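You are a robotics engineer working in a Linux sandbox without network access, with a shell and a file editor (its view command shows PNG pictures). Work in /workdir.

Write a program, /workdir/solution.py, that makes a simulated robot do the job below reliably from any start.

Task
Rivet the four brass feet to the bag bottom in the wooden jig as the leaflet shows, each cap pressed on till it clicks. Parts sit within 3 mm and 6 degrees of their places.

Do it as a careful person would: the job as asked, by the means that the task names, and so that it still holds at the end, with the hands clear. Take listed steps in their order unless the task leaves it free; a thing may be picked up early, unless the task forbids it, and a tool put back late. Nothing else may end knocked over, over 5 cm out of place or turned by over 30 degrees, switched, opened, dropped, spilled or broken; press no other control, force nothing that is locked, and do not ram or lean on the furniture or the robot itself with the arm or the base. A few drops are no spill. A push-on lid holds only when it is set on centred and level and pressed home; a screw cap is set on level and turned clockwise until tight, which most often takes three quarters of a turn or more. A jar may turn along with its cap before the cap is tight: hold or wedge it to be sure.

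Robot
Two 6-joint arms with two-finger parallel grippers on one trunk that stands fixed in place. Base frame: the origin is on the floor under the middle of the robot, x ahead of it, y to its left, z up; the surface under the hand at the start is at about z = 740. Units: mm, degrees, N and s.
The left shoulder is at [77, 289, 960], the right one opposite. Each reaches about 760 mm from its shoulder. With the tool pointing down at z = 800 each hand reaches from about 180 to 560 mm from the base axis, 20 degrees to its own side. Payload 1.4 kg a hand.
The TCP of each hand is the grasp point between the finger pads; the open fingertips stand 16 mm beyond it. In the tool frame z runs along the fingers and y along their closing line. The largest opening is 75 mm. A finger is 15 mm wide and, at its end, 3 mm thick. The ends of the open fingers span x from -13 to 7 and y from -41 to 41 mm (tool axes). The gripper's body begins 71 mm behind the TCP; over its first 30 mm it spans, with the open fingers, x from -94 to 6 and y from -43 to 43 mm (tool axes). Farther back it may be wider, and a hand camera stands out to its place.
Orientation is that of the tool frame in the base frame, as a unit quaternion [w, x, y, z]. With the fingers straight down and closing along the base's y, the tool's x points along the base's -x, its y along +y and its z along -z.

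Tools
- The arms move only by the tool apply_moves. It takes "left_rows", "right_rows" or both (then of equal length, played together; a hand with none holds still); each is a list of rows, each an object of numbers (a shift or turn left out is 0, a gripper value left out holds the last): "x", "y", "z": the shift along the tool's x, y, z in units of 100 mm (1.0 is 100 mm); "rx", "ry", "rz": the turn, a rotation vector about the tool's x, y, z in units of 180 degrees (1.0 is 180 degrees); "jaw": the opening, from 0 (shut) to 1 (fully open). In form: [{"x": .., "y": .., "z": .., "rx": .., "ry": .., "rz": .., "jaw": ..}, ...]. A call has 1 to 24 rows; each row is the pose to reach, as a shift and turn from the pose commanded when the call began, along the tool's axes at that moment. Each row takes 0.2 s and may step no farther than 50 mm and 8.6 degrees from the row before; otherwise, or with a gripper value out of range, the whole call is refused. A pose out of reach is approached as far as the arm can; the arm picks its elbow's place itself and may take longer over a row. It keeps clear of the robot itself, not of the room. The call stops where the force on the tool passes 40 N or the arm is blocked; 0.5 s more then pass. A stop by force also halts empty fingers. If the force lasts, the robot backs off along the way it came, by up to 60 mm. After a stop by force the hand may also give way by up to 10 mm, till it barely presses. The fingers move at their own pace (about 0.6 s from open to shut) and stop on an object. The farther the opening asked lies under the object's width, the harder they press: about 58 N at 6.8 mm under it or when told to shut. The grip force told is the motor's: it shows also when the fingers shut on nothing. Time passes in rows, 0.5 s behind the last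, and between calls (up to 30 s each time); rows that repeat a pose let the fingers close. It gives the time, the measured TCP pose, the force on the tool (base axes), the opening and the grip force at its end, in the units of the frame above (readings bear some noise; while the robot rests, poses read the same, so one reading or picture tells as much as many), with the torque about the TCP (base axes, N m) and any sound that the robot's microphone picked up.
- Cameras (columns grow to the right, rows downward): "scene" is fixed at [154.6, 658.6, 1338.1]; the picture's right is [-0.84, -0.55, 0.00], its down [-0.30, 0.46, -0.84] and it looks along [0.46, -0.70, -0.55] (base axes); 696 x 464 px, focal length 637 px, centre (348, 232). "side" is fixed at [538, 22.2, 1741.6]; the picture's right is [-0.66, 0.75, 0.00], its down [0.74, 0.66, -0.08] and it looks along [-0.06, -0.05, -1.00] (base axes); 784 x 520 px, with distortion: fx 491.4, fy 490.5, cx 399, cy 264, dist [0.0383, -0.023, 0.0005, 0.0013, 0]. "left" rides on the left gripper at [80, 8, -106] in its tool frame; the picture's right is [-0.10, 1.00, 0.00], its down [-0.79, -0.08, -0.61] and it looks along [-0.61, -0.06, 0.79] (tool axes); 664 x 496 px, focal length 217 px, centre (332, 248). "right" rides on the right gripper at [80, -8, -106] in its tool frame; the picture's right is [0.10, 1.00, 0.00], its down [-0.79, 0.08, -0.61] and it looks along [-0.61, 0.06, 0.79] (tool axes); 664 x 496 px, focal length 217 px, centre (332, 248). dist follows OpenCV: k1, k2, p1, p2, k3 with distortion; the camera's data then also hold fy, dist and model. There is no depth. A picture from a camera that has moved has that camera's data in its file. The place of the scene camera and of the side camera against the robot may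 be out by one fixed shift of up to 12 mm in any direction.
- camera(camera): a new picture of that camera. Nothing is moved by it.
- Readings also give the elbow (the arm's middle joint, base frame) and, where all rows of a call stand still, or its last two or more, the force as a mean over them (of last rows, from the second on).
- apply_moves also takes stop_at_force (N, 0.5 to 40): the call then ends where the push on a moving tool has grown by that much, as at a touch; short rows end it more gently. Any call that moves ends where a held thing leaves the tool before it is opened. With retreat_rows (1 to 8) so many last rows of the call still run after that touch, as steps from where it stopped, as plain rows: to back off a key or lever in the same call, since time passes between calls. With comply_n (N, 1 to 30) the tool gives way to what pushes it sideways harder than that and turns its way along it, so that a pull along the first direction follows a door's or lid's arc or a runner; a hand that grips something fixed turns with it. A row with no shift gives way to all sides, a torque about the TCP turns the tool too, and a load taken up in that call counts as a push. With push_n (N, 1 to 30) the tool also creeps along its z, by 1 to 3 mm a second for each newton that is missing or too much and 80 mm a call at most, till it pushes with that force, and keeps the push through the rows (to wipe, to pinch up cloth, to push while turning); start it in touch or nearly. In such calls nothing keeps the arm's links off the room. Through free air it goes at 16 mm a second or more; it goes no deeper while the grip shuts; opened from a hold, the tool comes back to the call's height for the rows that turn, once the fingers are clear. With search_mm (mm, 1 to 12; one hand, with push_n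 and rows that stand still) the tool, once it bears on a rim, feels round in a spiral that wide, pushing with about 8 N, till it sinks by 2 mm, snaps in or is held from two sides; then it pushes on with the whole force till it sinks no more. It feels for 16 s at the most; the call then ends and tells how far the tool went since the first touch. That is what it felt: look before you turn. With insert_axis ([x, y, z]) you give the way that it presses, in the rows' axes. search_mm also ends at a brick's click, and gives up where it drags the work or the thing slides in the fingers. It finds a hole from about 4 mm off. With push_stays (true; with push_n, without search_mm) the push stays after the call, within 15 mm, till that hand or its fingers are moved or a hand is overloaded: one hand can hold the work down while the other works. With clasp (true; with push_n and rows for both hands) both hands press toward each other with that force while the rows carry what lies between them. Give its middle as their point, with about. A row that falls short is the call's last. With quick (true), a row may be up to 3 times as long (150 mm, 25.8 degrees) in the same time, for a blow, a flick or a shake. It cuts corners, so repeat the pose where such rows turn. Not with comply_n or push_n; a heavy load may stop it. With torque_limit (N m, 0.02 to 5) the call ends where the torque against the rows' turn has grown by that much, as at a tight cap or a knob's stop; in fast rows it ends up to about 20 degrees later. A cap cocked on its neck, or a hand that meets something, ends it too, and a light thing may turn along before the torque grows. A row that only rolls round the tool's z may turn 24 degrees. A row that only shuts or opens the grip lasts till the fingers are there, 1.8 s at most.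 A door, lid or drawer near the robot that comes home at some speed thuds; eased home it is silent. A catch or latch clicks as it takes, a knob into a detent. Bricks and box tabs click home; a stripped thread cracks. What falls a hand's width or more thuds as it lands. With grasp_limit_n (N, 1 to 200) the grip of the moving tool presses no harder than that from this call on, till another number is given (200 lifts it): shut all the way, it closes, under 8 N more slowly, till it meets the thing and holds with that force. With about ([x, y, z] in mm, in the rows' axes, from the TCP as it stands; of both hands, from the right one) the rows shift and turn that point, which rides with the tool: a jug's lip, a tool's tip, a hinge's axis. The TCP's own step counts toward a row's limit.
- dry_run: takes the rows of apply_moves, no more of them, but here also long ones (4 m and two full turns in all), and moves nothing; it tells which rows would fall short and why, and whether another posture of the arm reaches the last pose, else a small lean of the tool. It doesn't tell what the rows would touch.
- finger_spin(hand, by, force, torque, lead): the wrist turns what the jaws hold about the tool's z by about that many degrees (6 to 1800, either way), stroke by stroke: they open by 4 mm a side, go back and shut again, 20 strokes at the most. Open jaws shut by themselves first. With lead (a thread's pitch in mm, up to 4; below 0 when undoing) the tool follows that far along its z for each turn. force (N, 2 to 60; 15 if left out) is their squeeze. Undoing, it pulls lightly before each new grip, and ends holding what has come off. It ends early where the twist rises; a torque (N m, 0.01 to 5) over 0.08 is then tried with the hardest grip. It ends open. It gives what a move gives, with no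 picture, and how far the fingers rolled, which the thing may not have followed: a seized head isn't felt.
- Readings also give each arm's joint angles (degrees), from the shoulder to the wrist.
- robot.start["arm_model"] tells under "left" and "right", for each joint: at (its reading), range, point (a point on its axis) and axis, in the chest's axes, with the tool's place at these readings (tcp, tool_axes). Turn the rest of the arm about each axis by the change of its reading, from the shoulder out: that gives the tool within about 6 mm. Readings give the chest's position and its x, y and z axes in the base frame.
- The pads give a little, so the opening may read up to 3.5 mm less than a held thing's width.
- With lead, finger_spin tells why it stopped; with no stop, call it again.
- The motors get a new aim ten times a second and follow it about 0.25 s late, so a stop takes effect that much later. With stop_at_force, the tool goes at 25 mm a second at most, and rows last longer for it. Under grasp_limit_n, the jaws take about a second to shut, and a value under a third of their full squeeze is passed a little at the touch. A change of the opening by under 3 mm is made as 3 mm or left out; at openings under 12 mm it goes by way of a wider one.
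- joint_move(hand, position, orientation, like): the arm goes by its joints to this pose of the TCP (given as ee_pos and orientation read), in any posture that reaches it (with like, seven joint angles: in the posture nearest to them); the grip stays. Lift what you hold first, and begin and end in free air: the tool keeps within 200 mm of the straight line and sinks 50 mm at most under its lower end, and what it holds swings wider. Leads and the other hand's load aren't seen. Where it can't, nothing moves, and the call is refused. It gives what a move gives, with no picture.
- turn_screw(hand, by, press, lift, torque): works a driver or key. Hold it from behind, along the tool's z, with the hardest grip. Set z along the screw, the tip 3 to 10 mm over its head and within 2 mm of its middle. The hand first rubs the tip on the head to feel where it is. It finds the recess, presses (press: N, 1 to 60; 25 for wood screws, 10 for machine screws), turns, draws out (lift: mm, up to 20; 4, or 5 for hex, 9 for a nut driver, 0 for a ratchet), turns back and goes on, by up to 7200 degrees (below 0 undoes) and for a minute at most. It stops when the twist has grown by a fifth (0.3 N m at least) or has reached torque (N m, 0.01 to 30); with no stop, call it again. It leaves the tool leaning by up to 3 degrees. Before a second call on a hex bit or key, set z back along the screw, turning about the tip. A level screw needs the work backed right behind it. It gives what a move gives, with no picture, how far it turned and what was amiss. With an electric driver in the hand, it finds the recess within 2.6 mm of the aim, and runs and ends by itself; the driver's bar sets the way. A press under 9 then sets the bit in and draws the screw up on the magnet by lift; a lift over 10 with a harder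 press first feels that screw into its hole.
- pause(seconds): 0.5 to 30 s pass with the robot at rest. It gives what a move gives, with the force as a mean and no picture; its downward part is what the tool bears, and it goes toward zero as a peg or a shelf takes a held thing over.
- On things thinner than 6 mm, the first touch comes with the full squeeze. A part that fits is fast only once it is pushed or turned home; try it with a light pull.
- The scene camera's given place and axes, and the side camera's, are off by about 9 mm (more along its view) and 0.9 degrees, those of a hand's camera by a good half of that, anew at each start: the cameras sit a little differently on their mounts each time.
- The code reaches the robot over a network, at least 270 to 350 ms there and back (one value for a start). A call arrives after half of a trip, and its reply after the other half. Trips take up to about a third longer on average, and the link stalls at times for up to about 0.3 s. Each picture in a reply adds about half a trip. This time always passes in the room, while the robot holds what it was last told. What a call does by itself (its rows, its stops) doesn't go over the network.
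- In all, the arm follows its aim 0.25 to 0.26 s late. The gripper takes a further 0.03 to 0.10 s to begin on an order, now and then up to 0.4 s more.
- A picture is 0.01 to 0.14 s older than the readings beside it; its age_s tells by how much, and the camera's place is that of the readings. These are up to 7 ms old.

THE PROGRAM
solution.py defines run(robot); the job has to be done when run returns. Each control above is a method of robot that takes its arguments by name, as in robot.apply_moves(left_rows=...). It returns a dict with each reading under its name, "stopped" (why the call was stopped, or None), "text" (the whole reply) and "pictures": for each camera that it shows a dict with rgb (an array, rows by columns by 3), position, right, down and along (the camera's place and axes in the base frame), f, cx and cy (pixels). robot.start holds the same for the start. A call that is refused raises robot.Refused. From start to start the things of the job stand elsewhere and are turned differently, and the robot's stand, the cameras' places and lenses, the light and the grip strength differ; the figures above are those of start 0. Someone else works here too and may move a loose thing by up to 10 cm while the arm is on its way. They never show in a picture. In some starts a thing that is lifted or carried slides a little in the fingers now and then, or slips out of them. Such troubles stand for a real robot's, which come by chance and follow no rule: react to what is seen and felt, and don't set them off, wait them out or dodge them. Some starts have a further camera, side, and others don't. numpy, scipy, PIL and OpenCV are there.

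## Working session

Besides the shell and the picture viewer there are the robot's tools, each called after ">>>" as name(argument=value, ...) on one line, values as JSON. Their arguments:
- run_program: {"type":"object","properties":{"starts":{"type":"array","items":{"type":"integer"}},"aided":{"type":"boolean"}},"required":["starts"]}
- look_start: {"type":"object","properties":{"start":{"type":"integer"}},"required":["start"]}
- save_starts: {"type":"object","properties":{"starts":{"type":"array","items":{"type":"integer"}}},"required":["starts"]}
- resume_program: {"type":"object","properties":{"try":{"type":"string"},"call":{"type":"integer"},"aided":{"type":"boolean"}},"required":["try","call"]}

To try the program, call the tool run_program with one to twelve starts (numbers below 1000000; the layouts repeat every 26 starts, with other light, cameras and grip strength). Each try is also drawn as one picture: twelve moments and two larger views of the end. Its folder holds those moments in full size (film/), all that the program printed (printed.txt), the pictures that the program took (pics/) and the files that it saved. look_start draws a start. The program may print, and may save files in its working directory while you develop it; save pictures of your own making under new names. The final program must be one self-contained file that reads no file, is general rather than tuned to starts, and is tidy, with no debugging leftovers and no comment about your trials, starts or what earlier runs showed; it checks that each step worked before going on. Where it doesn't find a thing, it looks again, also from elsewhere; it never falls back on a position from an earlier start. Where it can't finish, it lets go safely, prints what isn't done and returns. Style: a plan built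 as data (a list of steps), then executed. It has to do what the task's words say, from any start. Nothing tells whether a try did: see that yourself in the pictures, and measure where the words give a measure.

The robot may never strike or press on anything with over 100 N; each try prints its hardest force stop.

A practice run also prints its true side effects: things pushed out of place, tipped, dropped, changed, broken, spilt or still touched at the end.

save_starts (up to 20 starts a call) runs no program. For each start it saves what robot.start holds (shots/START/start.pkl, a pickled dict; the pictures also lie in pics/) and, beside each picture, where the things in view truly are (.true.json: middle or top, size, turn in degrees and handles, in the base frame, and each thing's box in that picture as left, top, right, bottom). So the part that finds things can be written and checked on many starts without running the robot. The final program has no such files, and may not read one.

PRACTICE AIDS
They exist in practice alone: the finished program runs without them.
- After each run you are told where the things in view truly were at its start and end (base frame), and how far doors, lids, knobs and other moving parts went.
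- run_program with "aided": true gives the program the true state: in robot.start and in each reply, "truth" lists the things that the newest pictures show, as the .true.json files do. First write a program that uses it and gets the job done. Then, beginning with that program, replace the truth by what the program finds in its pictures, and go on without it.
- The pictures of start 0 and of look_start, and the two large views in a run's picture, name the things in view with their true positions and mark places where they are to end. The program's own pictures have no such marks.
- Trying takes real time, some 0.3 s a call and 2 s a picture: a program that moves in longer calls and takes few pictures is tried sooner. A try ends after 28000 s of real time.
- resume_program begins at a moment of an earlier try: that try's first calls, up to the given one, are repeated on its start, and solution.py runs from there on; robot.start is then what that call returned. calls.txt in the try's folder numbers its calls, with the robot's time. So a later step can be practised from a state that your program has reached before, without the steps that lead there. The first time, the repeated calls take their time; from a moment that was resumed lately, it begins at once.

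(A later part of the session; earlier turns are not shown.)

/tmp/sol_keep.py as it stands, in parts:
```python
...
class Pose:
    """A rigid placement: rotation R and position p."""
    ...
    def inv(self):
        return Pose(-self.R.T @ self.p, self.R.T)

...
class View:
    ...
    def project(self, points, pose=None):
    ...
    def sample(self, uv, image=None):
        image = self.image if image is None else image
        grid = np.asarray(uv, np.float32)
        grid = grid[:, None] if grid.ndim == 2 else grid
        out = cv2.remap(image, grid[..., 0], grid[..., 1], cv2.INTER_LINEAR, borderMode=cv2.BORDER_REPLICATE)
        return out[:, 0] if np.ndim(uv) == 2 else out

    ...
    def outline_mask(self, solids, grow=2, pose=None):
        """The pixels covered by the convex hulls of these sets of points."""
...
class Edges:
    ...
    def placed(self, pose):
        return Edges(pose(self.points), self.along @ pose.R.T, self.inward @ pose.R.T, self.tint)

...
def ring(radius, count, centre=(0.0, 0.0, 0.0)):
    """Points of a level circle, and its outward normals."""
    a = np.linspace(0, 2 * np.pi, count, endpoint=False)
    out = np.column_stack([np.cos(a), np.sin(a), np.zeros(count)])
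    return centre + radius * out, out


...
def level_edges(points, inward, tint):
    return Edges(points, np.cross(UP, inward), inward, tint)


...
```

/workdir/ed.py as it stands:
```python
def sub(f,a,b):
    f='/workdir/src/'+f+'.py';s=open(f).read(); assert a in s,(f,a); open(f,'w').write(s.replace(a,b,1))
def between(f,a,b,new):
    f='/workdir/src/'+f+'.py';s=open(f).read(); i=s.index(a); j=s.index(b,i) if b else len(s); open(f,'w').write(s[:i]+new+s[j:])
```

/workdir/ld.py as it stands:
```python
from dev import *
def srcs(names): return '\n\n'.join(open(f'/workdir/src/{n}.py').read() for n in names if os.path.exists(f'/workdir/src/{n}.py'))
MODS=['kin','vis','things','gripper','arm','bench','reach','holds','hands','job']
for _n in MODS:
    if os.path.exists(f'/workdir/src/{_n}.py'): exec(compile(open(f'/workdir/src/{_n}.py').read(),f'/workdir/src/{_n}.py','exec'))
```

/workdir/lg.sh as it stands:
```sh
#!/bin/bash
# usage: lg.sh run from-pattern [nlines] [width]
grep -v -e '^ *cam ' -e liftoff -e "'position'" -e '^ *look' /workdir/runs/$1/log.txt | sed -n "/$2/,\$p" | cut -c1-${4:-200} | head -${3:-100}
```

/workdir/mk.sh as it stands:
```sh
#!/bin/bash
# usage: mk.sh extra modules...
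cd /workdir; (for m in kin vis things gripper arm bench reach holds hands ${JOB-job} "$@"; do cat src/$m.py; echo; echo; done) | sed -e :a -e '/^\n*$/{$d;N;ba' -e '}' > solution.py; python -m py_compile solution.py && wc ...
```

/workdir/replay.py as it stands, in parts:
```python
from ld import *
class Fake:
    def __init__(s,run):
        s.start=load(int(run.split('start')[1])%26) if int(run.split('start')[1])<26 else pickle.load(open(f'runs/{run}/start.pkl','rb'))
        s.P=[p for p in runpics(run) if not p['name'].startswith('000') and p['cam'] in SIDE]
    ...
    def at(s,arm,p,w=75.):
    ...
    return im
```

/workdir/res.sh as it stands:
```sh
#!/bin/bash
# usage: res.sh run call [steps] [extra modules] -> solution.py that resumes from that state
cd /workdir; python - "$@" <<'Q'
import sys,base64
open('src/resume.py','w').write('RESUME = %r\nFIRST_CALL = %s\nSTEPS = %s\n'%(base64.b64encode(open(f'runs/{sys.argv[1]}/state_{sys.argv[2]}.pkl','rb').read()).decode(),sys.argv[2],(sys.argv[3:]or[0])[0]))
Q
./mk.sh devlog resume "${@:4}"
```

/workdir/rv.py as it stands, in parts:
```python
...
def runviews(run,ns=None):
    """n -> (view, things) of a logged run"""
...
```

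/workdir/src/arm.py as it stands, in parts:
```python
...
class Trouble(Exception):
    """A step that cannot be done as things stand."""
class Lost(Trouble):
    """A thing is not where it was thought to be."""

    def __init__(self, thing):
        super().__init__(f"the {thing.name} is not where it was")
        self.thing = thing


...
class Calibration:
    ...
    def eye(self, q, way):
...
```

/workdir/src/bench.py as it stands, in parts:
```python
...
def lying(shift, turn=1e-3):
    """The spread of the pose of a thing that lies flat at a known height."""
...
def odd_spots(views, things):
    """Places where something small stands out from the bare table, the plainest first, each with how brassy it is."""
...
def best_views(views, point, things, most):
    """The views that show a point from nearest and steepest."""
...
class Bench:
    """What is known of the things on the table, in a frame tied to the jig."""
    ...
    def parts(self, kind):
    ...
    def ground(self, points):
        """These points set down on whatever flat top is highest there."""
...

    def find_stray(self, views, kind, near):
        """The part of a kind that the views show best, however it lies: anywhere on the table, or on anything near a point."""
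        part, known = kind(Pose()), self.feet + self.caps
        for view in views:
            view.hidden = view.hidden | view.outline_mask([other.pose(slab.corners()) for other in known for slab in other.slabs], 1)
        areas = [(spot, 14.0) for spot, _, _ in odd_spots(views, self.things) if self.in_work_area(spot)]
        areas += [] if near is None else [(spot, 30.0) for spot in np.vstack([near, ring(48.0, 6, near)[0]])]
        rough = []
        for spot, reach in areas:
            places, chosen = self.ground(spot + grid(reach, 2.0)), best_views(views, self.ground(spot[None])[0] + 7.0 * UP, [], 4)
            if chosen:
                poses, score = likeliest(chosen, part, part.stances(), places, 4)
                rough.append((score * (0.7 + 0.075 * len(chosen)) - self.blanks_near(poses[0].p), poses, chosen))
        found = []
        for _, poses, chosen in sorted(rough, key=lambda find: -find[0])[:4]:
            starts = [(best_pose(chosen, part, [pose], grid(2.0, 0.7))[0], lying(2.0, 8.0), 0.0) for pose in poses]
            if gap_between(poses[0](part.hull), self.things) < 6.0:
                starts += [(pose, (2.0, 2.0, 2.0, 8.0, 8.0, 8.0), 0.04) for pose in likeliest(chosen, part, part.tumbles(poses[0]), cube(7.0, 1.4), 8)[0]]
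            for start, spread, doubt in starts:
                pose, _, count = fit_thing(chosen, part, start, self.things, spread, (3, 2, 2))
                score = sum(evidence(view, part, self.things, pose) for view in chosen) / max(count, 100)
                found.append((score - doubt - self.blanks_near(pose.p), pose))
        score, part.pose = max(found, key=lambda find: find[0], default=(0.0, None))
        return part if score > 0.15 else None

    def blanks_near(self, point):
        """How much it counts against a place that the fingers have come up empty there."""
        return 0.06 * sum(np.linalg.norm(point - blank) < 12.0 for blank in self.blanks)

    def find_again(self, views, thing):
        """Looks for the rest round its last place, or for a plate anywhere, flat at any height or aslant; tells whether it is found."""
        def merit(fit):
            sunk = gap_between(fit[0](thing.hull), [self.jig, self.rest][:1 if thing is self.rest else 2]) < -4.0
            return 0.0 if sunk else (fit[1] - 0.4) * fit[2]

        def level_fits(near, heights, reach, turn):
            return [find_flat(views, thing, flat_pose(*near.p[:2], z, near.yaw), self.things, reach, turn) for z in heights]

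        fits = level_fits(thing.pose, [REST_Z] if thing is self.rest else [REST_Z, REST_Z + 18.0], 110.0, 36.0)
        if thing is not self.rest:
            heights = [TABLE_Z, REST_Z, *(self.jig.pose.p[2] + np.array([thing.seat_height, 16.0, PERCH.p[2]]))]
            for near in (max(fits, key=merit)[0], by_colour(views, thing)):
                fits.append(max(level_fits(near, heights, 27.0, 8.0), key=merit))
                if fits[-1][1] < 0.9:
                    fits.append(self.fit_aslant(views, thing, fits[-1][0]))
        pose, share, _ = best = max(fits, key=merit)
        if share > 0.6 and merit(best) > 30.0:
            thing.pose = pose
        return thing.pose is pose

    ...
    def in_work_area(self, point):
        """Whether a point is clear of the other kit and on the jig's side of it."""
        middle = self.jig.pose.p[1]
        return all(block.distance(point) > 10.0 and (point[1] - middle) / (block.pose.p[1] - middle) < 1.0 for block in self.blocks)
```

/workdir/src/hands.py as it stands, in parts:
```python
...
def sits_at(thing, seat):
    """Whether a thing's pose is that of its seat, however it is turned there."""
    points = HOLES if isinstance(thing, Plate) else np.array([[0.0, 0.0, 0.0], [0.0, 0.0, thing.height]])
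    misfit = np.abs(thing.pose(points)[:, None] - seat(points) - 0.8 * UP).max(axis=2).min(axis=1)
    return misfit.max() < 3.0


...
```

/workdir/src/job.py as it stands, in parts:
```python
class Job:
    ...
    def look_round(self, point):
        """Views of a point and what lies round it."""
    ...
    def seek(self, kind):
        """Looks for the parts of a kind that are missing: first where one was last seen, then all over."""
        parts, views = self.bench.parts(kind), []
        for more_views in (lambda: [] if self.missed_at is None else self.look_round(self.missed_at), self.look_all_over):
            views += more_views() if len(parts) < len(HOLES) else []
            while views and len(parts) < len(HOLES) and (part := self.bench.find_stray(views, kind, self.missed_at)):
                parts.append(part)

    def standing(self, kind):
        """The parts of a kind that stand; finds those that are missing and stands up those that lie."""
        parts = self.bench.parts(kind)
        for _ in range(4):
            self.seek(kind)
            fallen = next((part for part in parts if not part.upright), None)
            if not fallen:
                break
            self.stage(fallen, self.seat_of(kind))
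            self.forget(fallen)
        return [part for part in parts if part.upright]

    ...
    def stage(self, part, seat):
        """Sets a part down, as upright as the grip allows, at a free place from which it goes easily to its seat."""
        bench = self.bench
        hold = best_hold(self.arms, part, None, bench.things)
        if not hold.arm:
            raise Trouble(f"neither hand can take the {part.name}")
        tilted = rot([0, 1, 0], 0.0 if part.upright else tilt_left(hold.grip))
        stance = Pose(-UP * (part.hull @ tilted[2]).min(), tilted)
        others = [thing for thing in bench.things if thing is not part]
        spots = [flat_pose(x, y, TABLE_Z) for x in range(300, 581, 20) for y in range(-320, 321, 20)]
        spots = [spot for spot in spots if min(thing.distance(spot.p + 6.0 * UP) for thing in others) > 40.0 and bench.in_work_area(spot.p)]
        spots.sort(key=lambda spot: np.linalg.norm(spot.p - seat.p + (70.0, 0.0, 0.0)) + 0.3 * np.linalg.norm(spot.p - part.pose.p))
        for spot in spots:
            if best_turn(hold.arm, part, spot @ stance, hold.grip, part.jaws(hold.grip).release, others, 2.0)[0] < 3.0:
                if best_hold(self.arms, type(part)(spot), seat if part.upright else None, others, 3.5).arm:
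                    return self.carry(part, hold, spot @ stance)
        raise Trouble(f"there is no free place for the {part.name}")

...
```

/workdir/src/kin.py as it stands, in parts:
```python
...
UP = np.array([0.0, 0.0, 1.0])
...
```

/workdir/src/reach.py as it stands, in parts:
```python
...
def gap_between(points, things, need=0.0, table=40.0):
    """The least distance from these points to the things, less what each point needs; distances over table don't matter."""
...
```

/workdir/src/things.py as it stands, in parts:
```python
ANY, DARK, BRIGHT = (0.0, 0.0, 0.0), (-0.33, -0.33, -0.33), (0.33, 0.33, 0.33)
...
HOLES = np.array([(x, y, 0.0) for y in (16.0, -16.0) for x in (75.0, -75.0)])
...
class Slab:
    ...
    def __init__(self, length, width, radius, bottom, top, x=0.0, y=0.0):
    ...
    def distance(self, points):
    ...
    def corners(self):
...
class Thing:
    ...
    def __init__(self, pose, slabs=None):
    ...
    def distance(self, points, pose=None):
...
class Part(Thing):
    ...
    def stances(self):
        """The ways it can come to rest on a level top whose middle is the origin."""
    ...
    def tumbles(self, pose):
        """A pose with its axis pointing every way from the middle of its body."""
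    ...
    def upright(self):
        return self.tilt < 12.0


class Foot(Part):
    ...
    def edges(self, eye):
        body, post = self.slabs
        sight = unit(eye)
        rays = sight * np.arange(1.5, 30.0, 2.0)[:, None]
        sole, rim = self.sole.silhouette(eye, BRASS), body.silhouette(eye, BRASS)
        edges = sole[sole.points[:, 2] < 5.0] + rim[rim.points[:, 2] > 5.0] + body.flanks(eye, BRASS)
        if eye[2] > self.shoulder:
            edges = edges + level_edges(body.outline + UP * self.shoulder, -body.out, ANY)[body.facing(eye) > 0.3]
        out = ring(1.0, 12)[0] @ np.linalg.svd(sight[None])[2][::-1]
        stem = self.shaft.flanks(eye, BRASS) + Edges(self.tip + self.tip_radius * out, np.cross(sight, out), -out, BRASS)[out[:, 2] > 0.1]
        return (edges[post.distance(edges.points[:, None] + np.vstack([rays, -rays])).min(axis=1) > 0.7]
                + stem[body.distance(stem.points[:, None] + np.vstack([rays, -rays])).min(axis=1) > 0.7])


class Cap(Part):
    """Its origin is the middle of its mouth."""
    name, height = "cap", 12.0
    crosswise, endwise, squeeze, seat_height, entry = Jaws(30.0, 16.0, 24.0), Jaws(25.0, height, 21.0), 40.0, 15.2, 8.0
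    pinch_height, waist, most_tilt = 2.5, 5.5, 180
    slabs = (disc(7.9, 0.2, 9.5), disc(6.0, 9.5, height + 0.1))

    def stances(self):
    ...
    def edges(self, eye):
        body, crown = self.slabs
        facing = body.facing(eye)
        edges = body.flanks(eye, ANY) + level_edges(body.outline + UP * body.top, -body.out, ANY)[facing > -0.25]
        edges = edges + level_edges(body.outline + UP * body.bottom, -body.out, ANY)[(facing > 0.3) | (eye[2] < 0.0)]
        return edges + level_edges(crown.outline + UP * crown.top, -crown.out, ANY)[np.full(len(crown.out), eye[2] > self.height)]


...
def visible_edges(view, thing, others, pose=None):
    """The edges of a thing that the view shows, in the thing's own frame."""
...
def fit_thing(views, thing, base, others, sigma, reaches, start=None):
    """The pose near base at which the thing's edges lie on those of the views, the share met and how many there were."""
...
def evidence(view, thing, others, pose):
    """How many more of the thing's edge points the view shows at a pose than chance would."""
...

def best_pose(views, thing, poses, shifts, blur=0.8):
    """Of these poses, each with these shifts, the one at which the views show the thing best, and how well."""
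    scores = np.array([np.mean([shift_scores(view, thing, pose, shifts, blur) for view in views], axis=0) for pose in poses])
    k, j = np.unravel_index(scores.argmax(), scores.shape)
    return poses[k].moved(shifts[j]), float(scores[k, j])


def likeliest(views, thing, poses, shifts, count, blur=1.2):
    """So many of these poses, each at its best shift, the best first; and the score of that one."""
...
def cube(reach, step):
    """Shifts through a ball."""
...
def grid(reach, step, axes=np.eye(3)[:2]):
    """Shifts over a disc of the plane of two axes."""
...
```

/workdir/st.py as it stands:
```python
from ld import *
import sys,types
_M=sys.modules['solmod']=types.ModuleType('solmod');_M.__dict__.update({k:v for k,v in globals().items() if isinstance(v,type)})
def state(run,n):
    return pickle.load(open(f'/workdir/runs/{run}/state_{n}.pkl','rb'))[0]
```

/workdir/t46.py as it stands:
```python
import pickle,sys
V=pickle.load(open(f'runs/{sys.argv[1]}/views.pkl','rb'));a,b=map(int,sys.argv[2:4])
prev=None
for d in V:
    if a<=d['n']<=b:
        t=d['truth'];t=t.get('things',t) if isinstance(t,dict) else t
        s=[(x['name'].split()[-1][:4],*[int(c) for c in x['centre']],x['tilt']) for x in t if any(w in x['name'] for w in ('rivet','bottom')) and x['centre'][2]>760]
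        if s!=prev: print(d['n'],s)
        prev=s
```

View /workdir/v/m.png

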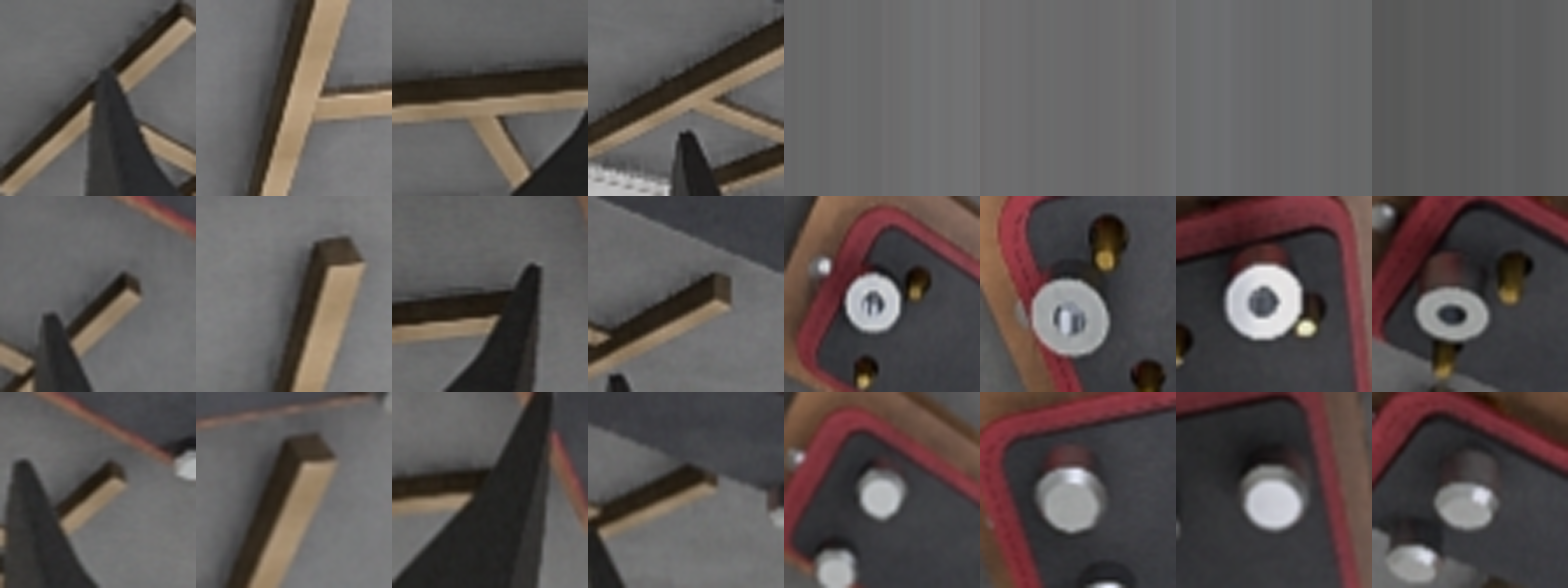

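```bash
cd /workdir; python - <<'Q'
from ed import *
sub('things','''        return edges + level_edges(crown.outline + UP * crown.top, -crown.out, ANY)[np.full(len(crown.out), eye[2] > self.height)]
''','''        if eye[2] > self.height:
            return edges + level_edges(crown.outline + UP * crown.top, -crown.out, ANY)
        return edges + level_edges(*ring(3.2, 10), ANY)[np.full(10, eye[2] < 0.0)]

    def skin(self, eye):
        return ring(4.8, 8, UP * self.height * (eye[2] > self.height / 2))[0]

    @staticmethod
    def has_colour(colours):
        return np.ptp(colours, axis=-1) < 0.16 * colours.mean(axis=-1) + 6.0
''')
sub('things','''                + stem[body.distance(stem.points[:, None] + np.vstack([rays, -rays])).min(axis=1) > 0.7])
''','''                + stem[body.distance(stem.points[:, None] + np.vstack([rays, -rays])).min(axis=1) > 0.7])

    def skin(self, eye):
        return ring(5.0, 8, UP * self.shoulder * 0.7)[0]

    @staticmethod
    def has_colour(colours):
        return colours[..., 1] - colours[..., 2] > 0.3 * colours[..., 1]
''')
sub('things','''def best_pose(views''','''def colour_share(views, part, pose):
    """How much of a part at a pose has its colour in the views."""
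    return np.mean([part.has_colour(view.sample(view.project(pose(part.skin(pose.inv()(view.pose.p)))))) for view in views])


def best_pose(views''')
between('bench','''    def find_stray(''','''    def blanks_near''','''    def find_stray(self, views, kind, near):
        """The part of a kind that the views show best, however it lies: anywhere on the table or on the work, or on anything near a point."""
        part, solids = kind(Pose()), [self.jig, self.panel, self.stiffener, self.rest]
        known = self.caps if kind is Cap else self.feet + self.caps
        for view in views:
            view.hidden = view.hidden | view.outline_mask([other.pose(slab.corners()) for other in known for slab in other.slabs], 1)

        def doubt(pose, chosen):
            sunk = max(-2.0 - gap_between(pose(part.hull), solids[kind is Foot:]), 0.0)
            blanks = sum(np.linalg.norm(pose.p - blank) < 12.0 for blank in self.blanks)
            return 0.06 * blanks + 0.05 * sunk + 0.4 * max(0.6 - colour_share(chosen, part, pose), 0.0)

        areas = [(spot, 14.0) for spot, _, _ in odd_spots(views, self.things) if self.in_work_area(spot)]
        spots = [] if near is None else [near, *ring(48.0, 6, near)[0]]
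        for spot in np.vstack([thing.pose(grid(112.0, 16.0)) for thing in solids]):
            if gap_between(self.ground(spot[None]), solids) < 10.0 and all(np.linalg.norm((spot - other)[:2]) > 36.0 for other in spots):
                spots.append(spot)
        rough = []
        for spot, reach in areas + [(spot, 30.0) for spot in spots]:
            places, chosen = self.ground(spot + grid(reach, 2.0)), best_views(views, self.ground(spot[None])[0] + 7.0 * UP, [], 4)
            if chosen:
                poses, score = likeliest(chosen, part, part.stances(), places, 4)
                rough.append((score * (0.7 + 0.075 * len(chosen)) - doubt(poses[0], chosen), poses, chosen))
        found, tried = [], []
        for _, poses, chosen in sorted(rough, key=lambda find: -find[0]):
            if len(tried) < 4 and all(np.linalg.norm(poses[0].p - place) > 3.0 for place in tried):
                tried.append(poses[0].p)
                found += [(score - doubt(pose, chosen), pose) for score, pose in self.fit_stray(chosen, part, poses)]
        score, part.pose = max(found, key=lambda find: find[0], default=(0.0, None))
        return part if score > 0.15 else None

    def fit_stray(self, views, part, poses):
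        """Scores and poses of a part near these rough ones; next to other things it may lie at any angle."""
        starts = [(best_pose(views, part, [pose], grid(2.0, 0.7))[0], lying(2.0, 8.0), 0.0) for pose in poses]
        if gap_between(poses[0](part.hull), self.things) < 6.0:
            starts += [(pose, (2.0, 2.0, 2.0, 8.0, 8.0, 8.0), 0.04) for pose in likeliest(views, part, part.tumbles(poses[0]), cube(7.0, 1.4), 8)[0]]
        for start, spread, handicap in starts:
            pose, _, count = fit_thing(views, part, start, self.things, spread, (3, 2, 2))
            yield sum(evidence(view, part, self.things, pose) for view in views) / max(count, 100) - handicap, pose

''')
between('bench','''    def blanks_near''','''    def find_again''','')
sub('arm','''    def __init__(self, thing):
        super().__init__(f"the {thing.name} is not where it was")''','''    def __init__(self, thing, words="is not where it was"):
        super().__init__(f"the {thing.name} {words}")''')
sub('job','''            raise Trouble(f"neither hand can take the {part.name}")
        tilted''','''            raise Lost(part, "can't be taken as it seems to lie")
        tilted''')
Q
cat > t54.py <<'Q'
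from st import *
from rv import runviews
import time,sys
def test(run,a,b_,kind,near,drop=None):
    V=runviews(run,range(a,b_+1));views=[v for v,_ in V.values()];b=V[max(V)][1]
    for p in list(b.parts(kind)):
        if (drop is not None and np.linalg.norm(p.pose.p[:2]-drop)<15): b.parts(kind).remove(p)
    b.parts(kind)[:]=b.parts(kind)[:3]
    log=[];f=Bench.fit_stray
    def g(s,vs,part,poses):
        r=list(f(s,vs,part,poses));sc,p=max(r,key=lambda x:x[0]);log.append((p.p.round().astype(int).tolist(),round(math.degrees(math.acos(np.clip(p.R[2,2],-1,1)))),round(sc,2),round(colour_share(vs,part,p),2)));return r
    Bench.fit_stray=g
    t0=time.time();r=b.find_stray(views,kind,np.array(near,float));Bench.fit_stray=f
    t=views[-1].truth;t=t.get('things',t) if isinstance(t,dict) else t
    print(run,a,len(V),'->',r and (r.pose.p.round().tolist(),round(r.tilt)),'%.0fs'%(time.time()-t0),[tuple(map(lambda x:x if isinstance(x,list) else float(x),l)) for l in log],flush=True)
C=[('030_start5',300,313,Cap,(467,-125,800)),('030_start6',283,296,Cap,(467,-82,790)),('030_start8',438,451,Cap,(435,-137,799)),('030_start8',366,380,Cap,(470,0,799)),('030_start9',338,352,Cap,(460,156,799)),
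('020_start3',128,138,Foot,(490,140,760),(484,125)),('020_start12',56,61,Foot,(550,-216,750),(548,-216)),('020_start12',93,103,Foot,(550,-216,750),(548,-216)),('021_start3',99,106,Foot,(560,190,740),(610,274)),('029_start6',199,212,Foot,(440,60,790)),('029_start5',59,70,Foot,(467,-125,750))]
if __name__=='__main__':
  for c in C[int(sys.argv[1])::2]: test(*c)
Q
OMP_NUM_THREADS=1 python t54.py 0 > /tmp/o1 & OMP_NUM_THREADS=1 python t54.py 1; wait; cat /tmp/o1
```

```text
030_start6 283 4 -> ([446.0, -92.0, 783.0], 180) 20s [([446, -92, 783], 180.0, 0.57, 1.0), ([534, 38, 751], 129.0, 0.23, 0.33), ([802, -215, 748], 90.0, 0.25, 1.0), ([799, -215, 748], 90.0, 0.26, 1.0)]
030_start8 366 5 -> ([407.0, -203.0, 740.0], 0) 18s [([407, -203, 740], 0.0, 0.53, 1.0), ([696, -262, 748], 90.0, 0.21, 1.0), ([537, -85, 749], 111.0, 0.16, 0.75), ([789, -279, 748], 90.0, 0.26, 1.0)]
020_start3 128 4 -> ([487.0, 133.0, 749.0], 90) 22s [([487, 133, 749], 90.0, 0.51, 0.75), ([487, 133, 749], 90.0, 0.51, 0.78), ([449, -114, 749], 90.0, 0.13, 0.75), ([416, -86, 761], 90.0, -0.02, 0.58)]
020_start12 93 5 -> ([550.0, -205.0, 765.0], 90) 28s [([550, -205, 765], 90.0, 0.31, 1.0), ([550, -205, 765], 90.0, 0.27, 1.0), ([511, -242, 757], 90.0, -0.13, 0.34), ([514, -53, 753], 35.0, -0.15, 0.28)]
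029_start6 199 4 -> ([548.0, 112.0, 750.0], 93) 21s [([548, 112, 750], 93.0, 0.56, 0.88), ([436, -33, 753], 36.0, -0.21, 0.96), ([463, 69, 756], 0.0, -0.02, 1.0), ([436, -6, 753], 54.0, -0.27, 1.0)]
030_start5 300 4 -> ([811.0, -178.0, 748.0], 90) 19s [([811, -178, 748], 90.0, 0.49, 1.0), ([717, -177, 748], 90.0, 0.22, 1.0), ([644, -43, 753], 131.0, 0.29, 0.5), ([541, -36, 744], 52.0, 0.27, 0.33)]
030_start8 438 4 -> ([436.0, -136.0, 773.0], 13) 19s [([436, -136, 773], 13.0, 0.56, 1.0), ([694, -273, 748], 90.0, 0.11, 1.0), ([753, -281, 748], 90.0, 0.23, 1.0), ([546, -92, 743], 55.0, 0.36, 0.5)]
030_start9 338 5 -> ([447.0, 101.0, 771.0], 0) 29s [([447, 101, 771], 0.0, 0.57, 1.0), ([625, 252, 747], 87.0, 0.17, 0.91), ([603, 242, 748], 88.0, 0.17, 0.12), ([544, 239, 757], 118.0, 0.16, 0.31)]
020_start12 56 2 -> ([552.0, -218.0, 755.0], 34) 12s [([552, -218, 755], 34.0, 0.24, 1.0), ([659, -113, 764], 53.0, -0.04, 0.0), ([552, -35, 749], 90.0, 0.01, 0.0), ([522, -245, 750], 18.0, -0.09, 0.31)]
021_start3 99 4 -> ([610.0, 274.0, 740.0], 0) 19s [([610, 274, 740], 0.0, 0.63, 1.0), ([436, 99, 750], 16.0, -0.13, 0.5), ([422, -124, 749], 90.0, 0.04, 0.5), ([431, 48, 761], 54.0, -0.16, 0.94)]
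029_start5 59 4 -> ([464.0, -127.0, 755.0], 35) 27s [([464, -127, 755], 35.0, 0.35, 1.0), ([426, -150, 757], 89.0, -0.18, 0.41), ([426, -150, 757], 89.0, -0.17, 0.44), ([477, -158, 755], 89.0, -0.01, 0.22)]
```

```bash
cd /workdir; python - <<'Q'
from ed import *
sub('bench','0.4 * max(0.6 - colour_share(chosen, part, pose), 0.0)','0.6 * max(0.8 - colour_share(chosen, part, pose), 0.0)')
sub('bench','def find_stray(self, views, kind, near):','def find_stray(self, views, kind, near, least):')
sub('bench','return part if score > 0.15 else None','return part if score > least else None')
sub('bench','8.0, 8.0, 8.0), 0.04)','8.0, 8.0, 8.0), 0.06)')
sub('bench','''        """Whether a point is clear of the other kit and on the jig's side of it."""
        middle = self.jig.pose.p[1]
        return all(block.distance(point) > 10.0 and (point[1] - middle) / (block.pose.p[1] - middle) < 1.0 for block in self.blocks)''',
'''        """Whether a point is before the leaflets, clear of the other kit and on the jig's side of it."""
        middle = self.jig.pose.p[1]
        behind = [x > 0.0 and abs(y) < sheet.slabs[0].half[1] + 20.0 for sheet in self.leaflets for x, y, _ in [sheet.pose.inv()(point)]]
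        beyond = [block.distance(point) < 10.0 or (point[1] - middle) / (block.pose.p[1] - middle) > 1.0 for block in self.blocks]
        return not any(behind + beyond)''')
between('job','''        for more_views in (lambda''','''    def standing''','''        for more_views, least in ((lambda: [] if self.missed_at is None else self.look_round(self.missed_at), 0.3), (self.look_all_over, 0.15)):
            views += more_views() if len(parts) < len(HOLES) else []
            while views and len(parts) < len(HOLES) and (part := self.bench.find_stray(views, kind, self.missed_at, least)):
                parts.append(part)

''')
sub('things','return self.tilt < 12.0','return self.tilt < 16.0')
sub('hands','''np.array([[0.0, 0.0, 0.0], [0.0, 0.0, thing.height]])''','''np.outer((0.3, 0.7), UP * thing.height)''')
Q
sed -i 's/np.array(near,float));Bench/np.array(near,float),0.15);Bench/' t54.py; ls runs/030_start6 runs/030_start8 runs/030_start5| grep state_[234] | tr '\n' ' '; grep -n "heard" runs/030_start8/log.txt | cut -c1-150;  ./res.sh 030_start6 286 1
```

```text
state_235.pkl state_274.pkl state_287.pkl state_3.pkl state_304.pkl state_315.pkl state_317.pkl state_319.pkl state_321.pkl state_323.pkl state_325.pkl state_327.pkl state_329.pkl state_331.pkl state_333.pkl state_335.pkl state_337.pkl state_339.pkl state_341.pkl state_343.pkl state_345.pkl state_347.pkl state_349.pkl state_351.pkl state_353.pkl state_355.pkl state_357.pkl state_359.pkl state_36.pkl state_364.pkl state_213.pkl state_255.pkl state_268.pkl state_287.pkl state_298.pkl state_3.pkl state_300.pkl state_302.pkl state_304.pkl state_306.pkl state_308.pkl state_310.pkl state_312.pkl state_314.pkl state_316.pkl state_318.pkl state_320.pkl state_322.pkl state_324.pkl state_326.pkl state_328.pkl state_330.pkl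 state_332.pkl state_334.pkl state_336.pkl state_338.pkl state_340.pkl state_342.pkl state_347.pkl state_36.pkl state_216.pkl state_240.pkl state_267.pkl state_3.pkl state_308.pkl state_339.pkl state_353.pkl state_36.pkl state_370.pkl state_401.pkl state_424.pkl state_442.pkl state_453.pkl state_455.pkl state_457.pkl state_459.pkl state_461.pkl state_463.pkl state_465.pkl state_467.pkl state_469.pkl state_471.pkl state_473.pkl state_478.pkl 605: CALL #396 t855 F[-1. -1.  0.] w23.8 g0 {} ['heard: snap'] [476.5, -139.6, 790.7]
646: CALL #419 t892 F[-1. -0.  0.] w24.0 g0 {} ['heard: snap'] [472.9, 10.8, 793.7]
2250 solution.pyTraceback (most recent call last):
  File "<stdin>", line 2, in <module>
FileNotFoundError: [Errno 2] No such file or directory: 'runs/030_start6/state_286.pkl'
```

```bash
cd /workdir; ./res.sh 030_start6 287 1
```

```text
2255 solution.py
```

>>> resume_program(try="030_start6", call=287, aided=true)

```text
start 6: the program ran to its end; ended at 743 s after 61 calls; force stops 0; side effects: none; picture: runs/031_start6/film.png
truly, at the start (base frame, mm): red bottom panel middle [561.0, -23.0, 755.0], turned -94.0 degrees; bottom stiffener middle [648.0, -29.0, 756.0], turned -94.0 degrees; brass bag foot middle [350.0, -58.0, 754.0], turned 25.0 degrees; brass bag foot middle [488.0, 162.0, 754.0], turned -57.0 degrees; brass bag foot middle [329.0, -13.0, 754.0], turned -153.0 degrees; brass bag foot middle [578.0, 170.0, 754.0], turned 93.0 degrees; rivet cap middle [361.0, 113.0, 746.0], turned -143.0 degrees; rivet cap middle [473.0, -213.0, 746.0], turned 78.0 degrees; rivet cap middle [395.0, -161.0, 746.0], turned 125.0 degrees; rivet cap middle [434.0, -260.0, 746.0], turned 0.0 degrees; black cord lock plunger middle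 [460.0, 337.0, 763.0], turned -90.0 degrees; teal cord lock plunger middle [520.0, 337.0, 763.0], turned -90.0 degrees; cord lock spring middle [460.0, 393.0, 755.0], turned -90.0 degrees; spring block middle [520.0, 365.0, 746.0], turned -90.0 degrees; cord lock spring middle [520.0, 393.0, 755.0], turned -90.0 degrees; red cord lock plunger middle [580.0, 337.0, 763.0], turned -90.0 degrees
truly, at the end (base frame, mm): red bottom panel middle [460.0, -19.0, 765.0], turned -90.0 degrees; bottom stiffener middle [460.0, -20.0, 769.0], turned -90.0 degrees; brass bag foot middle [476.0, -95.0, 764.0], turned 14.0 degrees; brass bag foot middle [444.0, -94.0, 764.0], turned -85.0 degrees; brass bag foot middle [476.0, 56.0, 764.0], turned -135.0 degrees; brass bag foot middle [445.0, 56.0, 764.0], turned 78.0 degrees; rivet cap middle [361.0, 113.0, 746.0], turned -143.0 degrees; rivet cap middle [473.0, -213.0, 746.0], turned 78.0 degrees; rivet cap middle [374.0, -25.0, 748.0], turned -49.0 degrees; rivet cap middle [476.0, -95.0, 778.0], turned 19.0 degrees; cord lock spring middle [460.0, 393.0, 755.0], turned -90.0 degrees; black cord lock plunger middle [460.0, 337.0, 763.0], turned -90.0 degrees; cord lock spring middle [520.0, 393.0, 755.0], turned -90.0 degrees; teal cord lock plunger middle [520.0, 337.0, 763.0], turned -90.0 degrees; spring block middle [520.0, 365.0, 746.0], turned -90.0 degrees; cord lock spring middle [580.0, 393.0, 755.0], turned -90.0 degrees
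All four feet are riveted.
calls 348 cpu 61
```

```bash
cd /workdir; ./lg.sh 031_start6 '==' 90 190 | grep -v -e '^ *fit' -e 'glide' | cut -c1-180;  python t46.py 031_start6 290 330 | cut -c1-200 | uniq -f1 | tail -8
```

```text
== press cap 1 on till it clicks #287
 stray (array([446. , -91.7, 783.2]), array([ 0.,  0., -1.]), 180)
 TAKE left cap at [446. -92. 783.] cost 40.5 lean55 roll0 yaw-15 grip [-3.5  0.   9.8] q [ 51.  50.  95. -12. 115.  24.]
  CALL #302 t637 F[0. 0. 0.] w14.7 g34 {'grasp_limit_n': 40.0} [] [456.1, -95.4, 775.1]
   load at [451.3 -93.4 806.1] tilt 172.7 grip [-1.57  0.   10.72]
 PUT cap at [360.  -20.  747.9]
    load at [361.5 -20.2 764.9] tilt 89.8 grip [-1.57  0.   10.72]
    load at [361.3 -22.2 753.9] tilt 89.8 grip [-1.57  0.   10.72]
    load at [361.7 -21.7 749.4] tilt 89.7 grip [-1.57  0.   10.72]
 stray (array([363.1, -18. , 740. ]), array([-0.,  0.,  1.]), 0)
 standing [([342.0, 120.0, 740.0], 0), ([473.0, -198.0, 740.0], 0), ([438.0, -249.0, 740.0], 0), ([363.0, -18.0, 740.0], 0)]
 TAKE right cap at [ 438. -249.  740.] cost 1.1 lean5 roll-0 yaw15 grip [ 1.4  0.  18.9] q [ 7. 45. 95. 38. 92. -4.]
  CALL #329 t712 F[-1.  0.  0.] w14.8 g34 {'grasp_limit_n': 40.0} [] [433.6, -260.3, 757.6]
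   load at [ 437.2 -248.5  764.4] tilt 0.4 grip [ 0.38 -0.05 18.94]
 PUT cap at [469.5 -80.7 771.2]
    load at [467.5 -79.3 799. ] tilt 0.2 grip [ 0.38 -0.05 18.94]
    load at [468.6 -80.7 784.8] tilt 0.4 grip [ 0.38 -0.05 18.94]
    load at [470.3 -80.4 771.9] tilt 0.2 grip [ 0.38 -0.05 18.94]
 CALL #342 t730 F[-1. -0.  0.] w23.8 g0 {} ['heard: snap'] [475.9, -96.1, 791.3]
 confirm
 CONFIRMED cap [ 0.62 -0.2   1.83] tilt 0.3
== take the hands clear #347
TRUTH [('tom panel', [460.0, -19.0, 765.0], -90.0, 0), ('stiffener', [460.0, -20.0, 769.0], -90.0, 0), (' bag foot', [476.0, -95.0, 764.0], 14.0, 0), (' bag foot', [444.0, -94.0, 7
291 [('pane', 460, -18, 765, 0), ('stif', 460, -19, 769, 0), ('cap', 452, -104, 777, 180)]
305 [('pane', 460, -18, 765, 0), ('stif', 460, -19, 769, 0), ('cap', 453, -105, 800, 180)]
308 [('pane', 460, -18, 765, 0), ('stif', 460, -19, 769, 0), ('cap', 376, -23, 768, 98)]
310 [('pane', 460, -18, 765, 0), ('stif', 460, -19, 769, 0)]
```

```bash
cd /workdir; cat > t55.py <<'Q'
from st import *
from rv import runviews
import sys
run,a,b_=sys.argv[1],int(sys.argv[2]),int(sys.argv[3]);P=np.array(eval(sys.argv[4]),float)
V=runviews(run,range(a,b_+1));print(list(V));vs=best_views([v for v,_ in V.values()],P,[],4);b=V[max(V)][1];b.caps=[c for c in b.caps if np.linalg.norm(c.pose.p-P)>20]
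part=Cap(Pose())
places=b.ground(P+grid(14,2.0));res=[]
for s in part.stances():
    r,sc=best_pose(vs,part,[s],places,1.2);r=best_pose(vs,part,[r],grid(2,.7))[0];pose,sh,n=fit_thing(vs,part,r,b.things,lying(2.,8.),(3,2,2))
    res.append((sum(evidence(v,part,b.things,pose) for v in vs)/max(n,100),sc,sh,n,pose))
for e,sc,sh,n,p in sorted(res,key=lambda r:-r[0])[:6]: print(round(e,2),round(sc,2),round(sh,2),n,p.p.round(1),p.R[:,2].round(2))
rows=[]
for pose in (None,res[0][4],max(res[1:-1],key=lambda r:r[0])[4]):
    row=[]
    for v in vs:
        u=v.project(P);im=cv2.resize(cv2.getRectSubPix(np.clip(v.image,0,255).astype(np.uint8),(41,41),tuple(map(float,u))),None,fx=6,fy=6,interpolation=cv2.INTER_CUBIC)
        if pose:
            for q in v.project(visible_edges(v,part,[],pose).placed(pose).points): cv2.circle(im,tuple(int(x) for x in (q-u+20.5)*6),2,(0,255,0),-1)
        row.append(im)
    rows.append(np.hstack(row))
cv2.imwrite('v/m.png',np.vstack(rows)[...,::-1])
Q
python t55.py 031_start6 313 324 "(363,-18,747)"
```

```text
[316, 318, 320, 322]
0.43 0.69 0.45 213 [363.2 -18.  740. ] [-0.  0.  1.]
0.26 0.54 0.43 236 [361.  -17.6 752. ] [-0. -0. -1.]
0.16 0.45 0.47 243 [359.5 -12.9 747.9] [ 0.56 -0.83  0.  ]
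0.12 0.42 0.45 242 [358.7 -14.1 747.9] [ 0.85 -0.53  0.  ]
0.08 0.42 0.48 233 [364.3 -21.2 747.9] [-0.54  0.84 -0.  ]
0.07 0.41 0.53 233 [367.2 -18.4 747.9] [-0.84  0.54 -0.  ]
```

View /workdir/v/m.png

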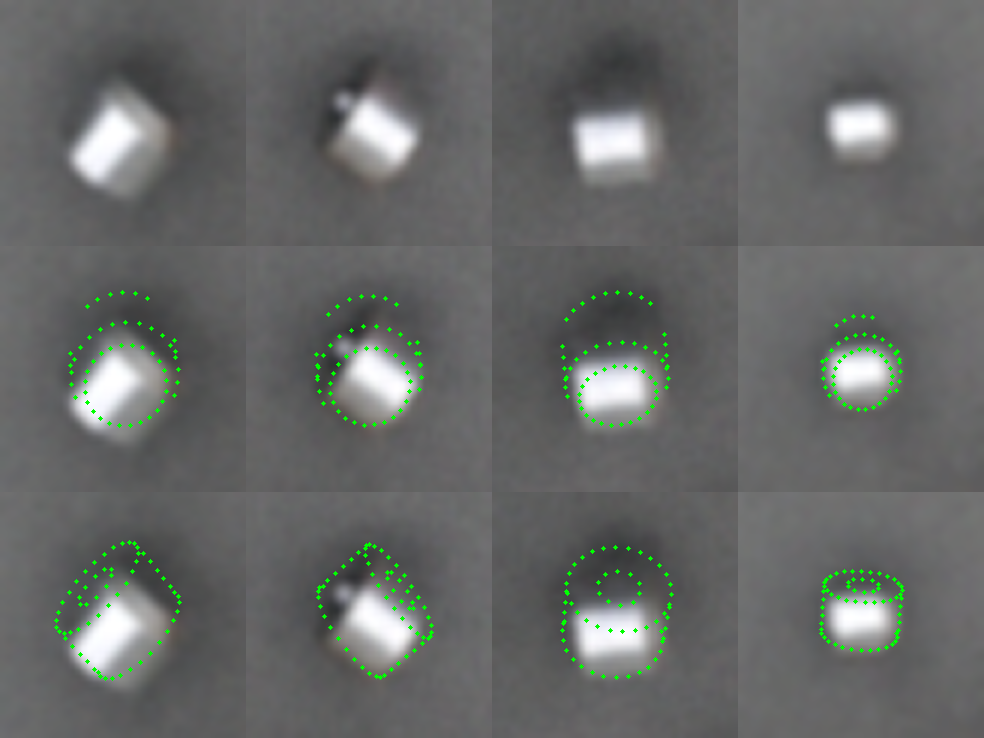

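```bash
cd /workdir; ls; wc -l src/*.py; cat mk.sh; cat res.sh
```

```text
__pycache__
cal1.pkl
cal1.py
cal2.pkl
cal2.py
cal3.py
cal4.pkl
cal4.py
cal5.py
common.py
dev.py
e1.py
e2.py
e3.py
e4.py
e5.py
ed.py
fing.pkl
fing.py
held.pkl
lay.py
ld.py
lg.sh
meas.py
mk.sh
mo.py
pics
reach.py
replay.py
res.sh
runs
rv.py
shots
sm.sh
solution.py
solution_fallback_026.py
src
st.py
start0
sv.py
t1.py
t10.pkl
t10.py
t10b.pkl
t11.py
t12.py
t13.py
t14.py
t15.py
t16.py
t17.py
t18.py
t19.py
t2.py
t20.py
t21.py
t22.py
t23.py
t24.py
t25.py
t26.py
t27.py
t28.py
t29.py
t3.pkl
t3.py
t30.py
t31.py
t32.py
t33.py
t34.py
t35.py
t36.py
t37.py
t38.py
t39.py
t4.py
t40.py
t41.py
t42.py
t43.py
t44.py
t45.py
t46.py
t47.py
t48.py
t49.py
t5.py
t50.py
t51.py
t52.py
t53.py
t54.py
t55.py
t6.py
t7.py
t8.pkl
t8.py
t9.py
v
   275 src/arm.py
   310 src/bench.py
   108 src/devlog.py
    81 src/gripper.py
   199 src/hands.py
   202 src/holds.py
   329 src/job.py
    89 src/kin.py
    34 src/probe1.py
    31 src/probe2.py
    12 src/probe3.py
    15 src/probe4.py
    13 src/probe5.py
    33 src/probe6.py
    84 src/reach.py
     3 src/resume.py
   326 src/things.py
   227 src/vis.py
  2371 total
#!/bin/bash
# usage: mk.sh extra modules...
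cd /workdir; (for m in kin vis things gripper arm bench reach holds hands ${JOB-job} "$@"; do cat src/$m.py; echo; echo; done) | sed -e :a -e '/^\n*$/{$d;N;ba' -e '}' > solution.py; python -m py_compile solution.py && wc -l solution.py
#!/bin/bash
# usage: res.sh run call [steps] [extra modules] -> solution.py that resumes from that state
cd /workdir; python - "$@" <<'Q'
import sys,base64
open('src/resume.py','w').write('RESUME = %r\nFIRST_CALL = %s\nSTEPS = %s\n'%(base64.b64encode(open(f'runs/{sys.argv[1]}/state_{sys.argv[2]}.pkl','rb').read()).decode(),sys.argv[2],(sys.argv[3:]or[0])[0]))
Q
./mk.sh devlog resume "${@:4}"
```

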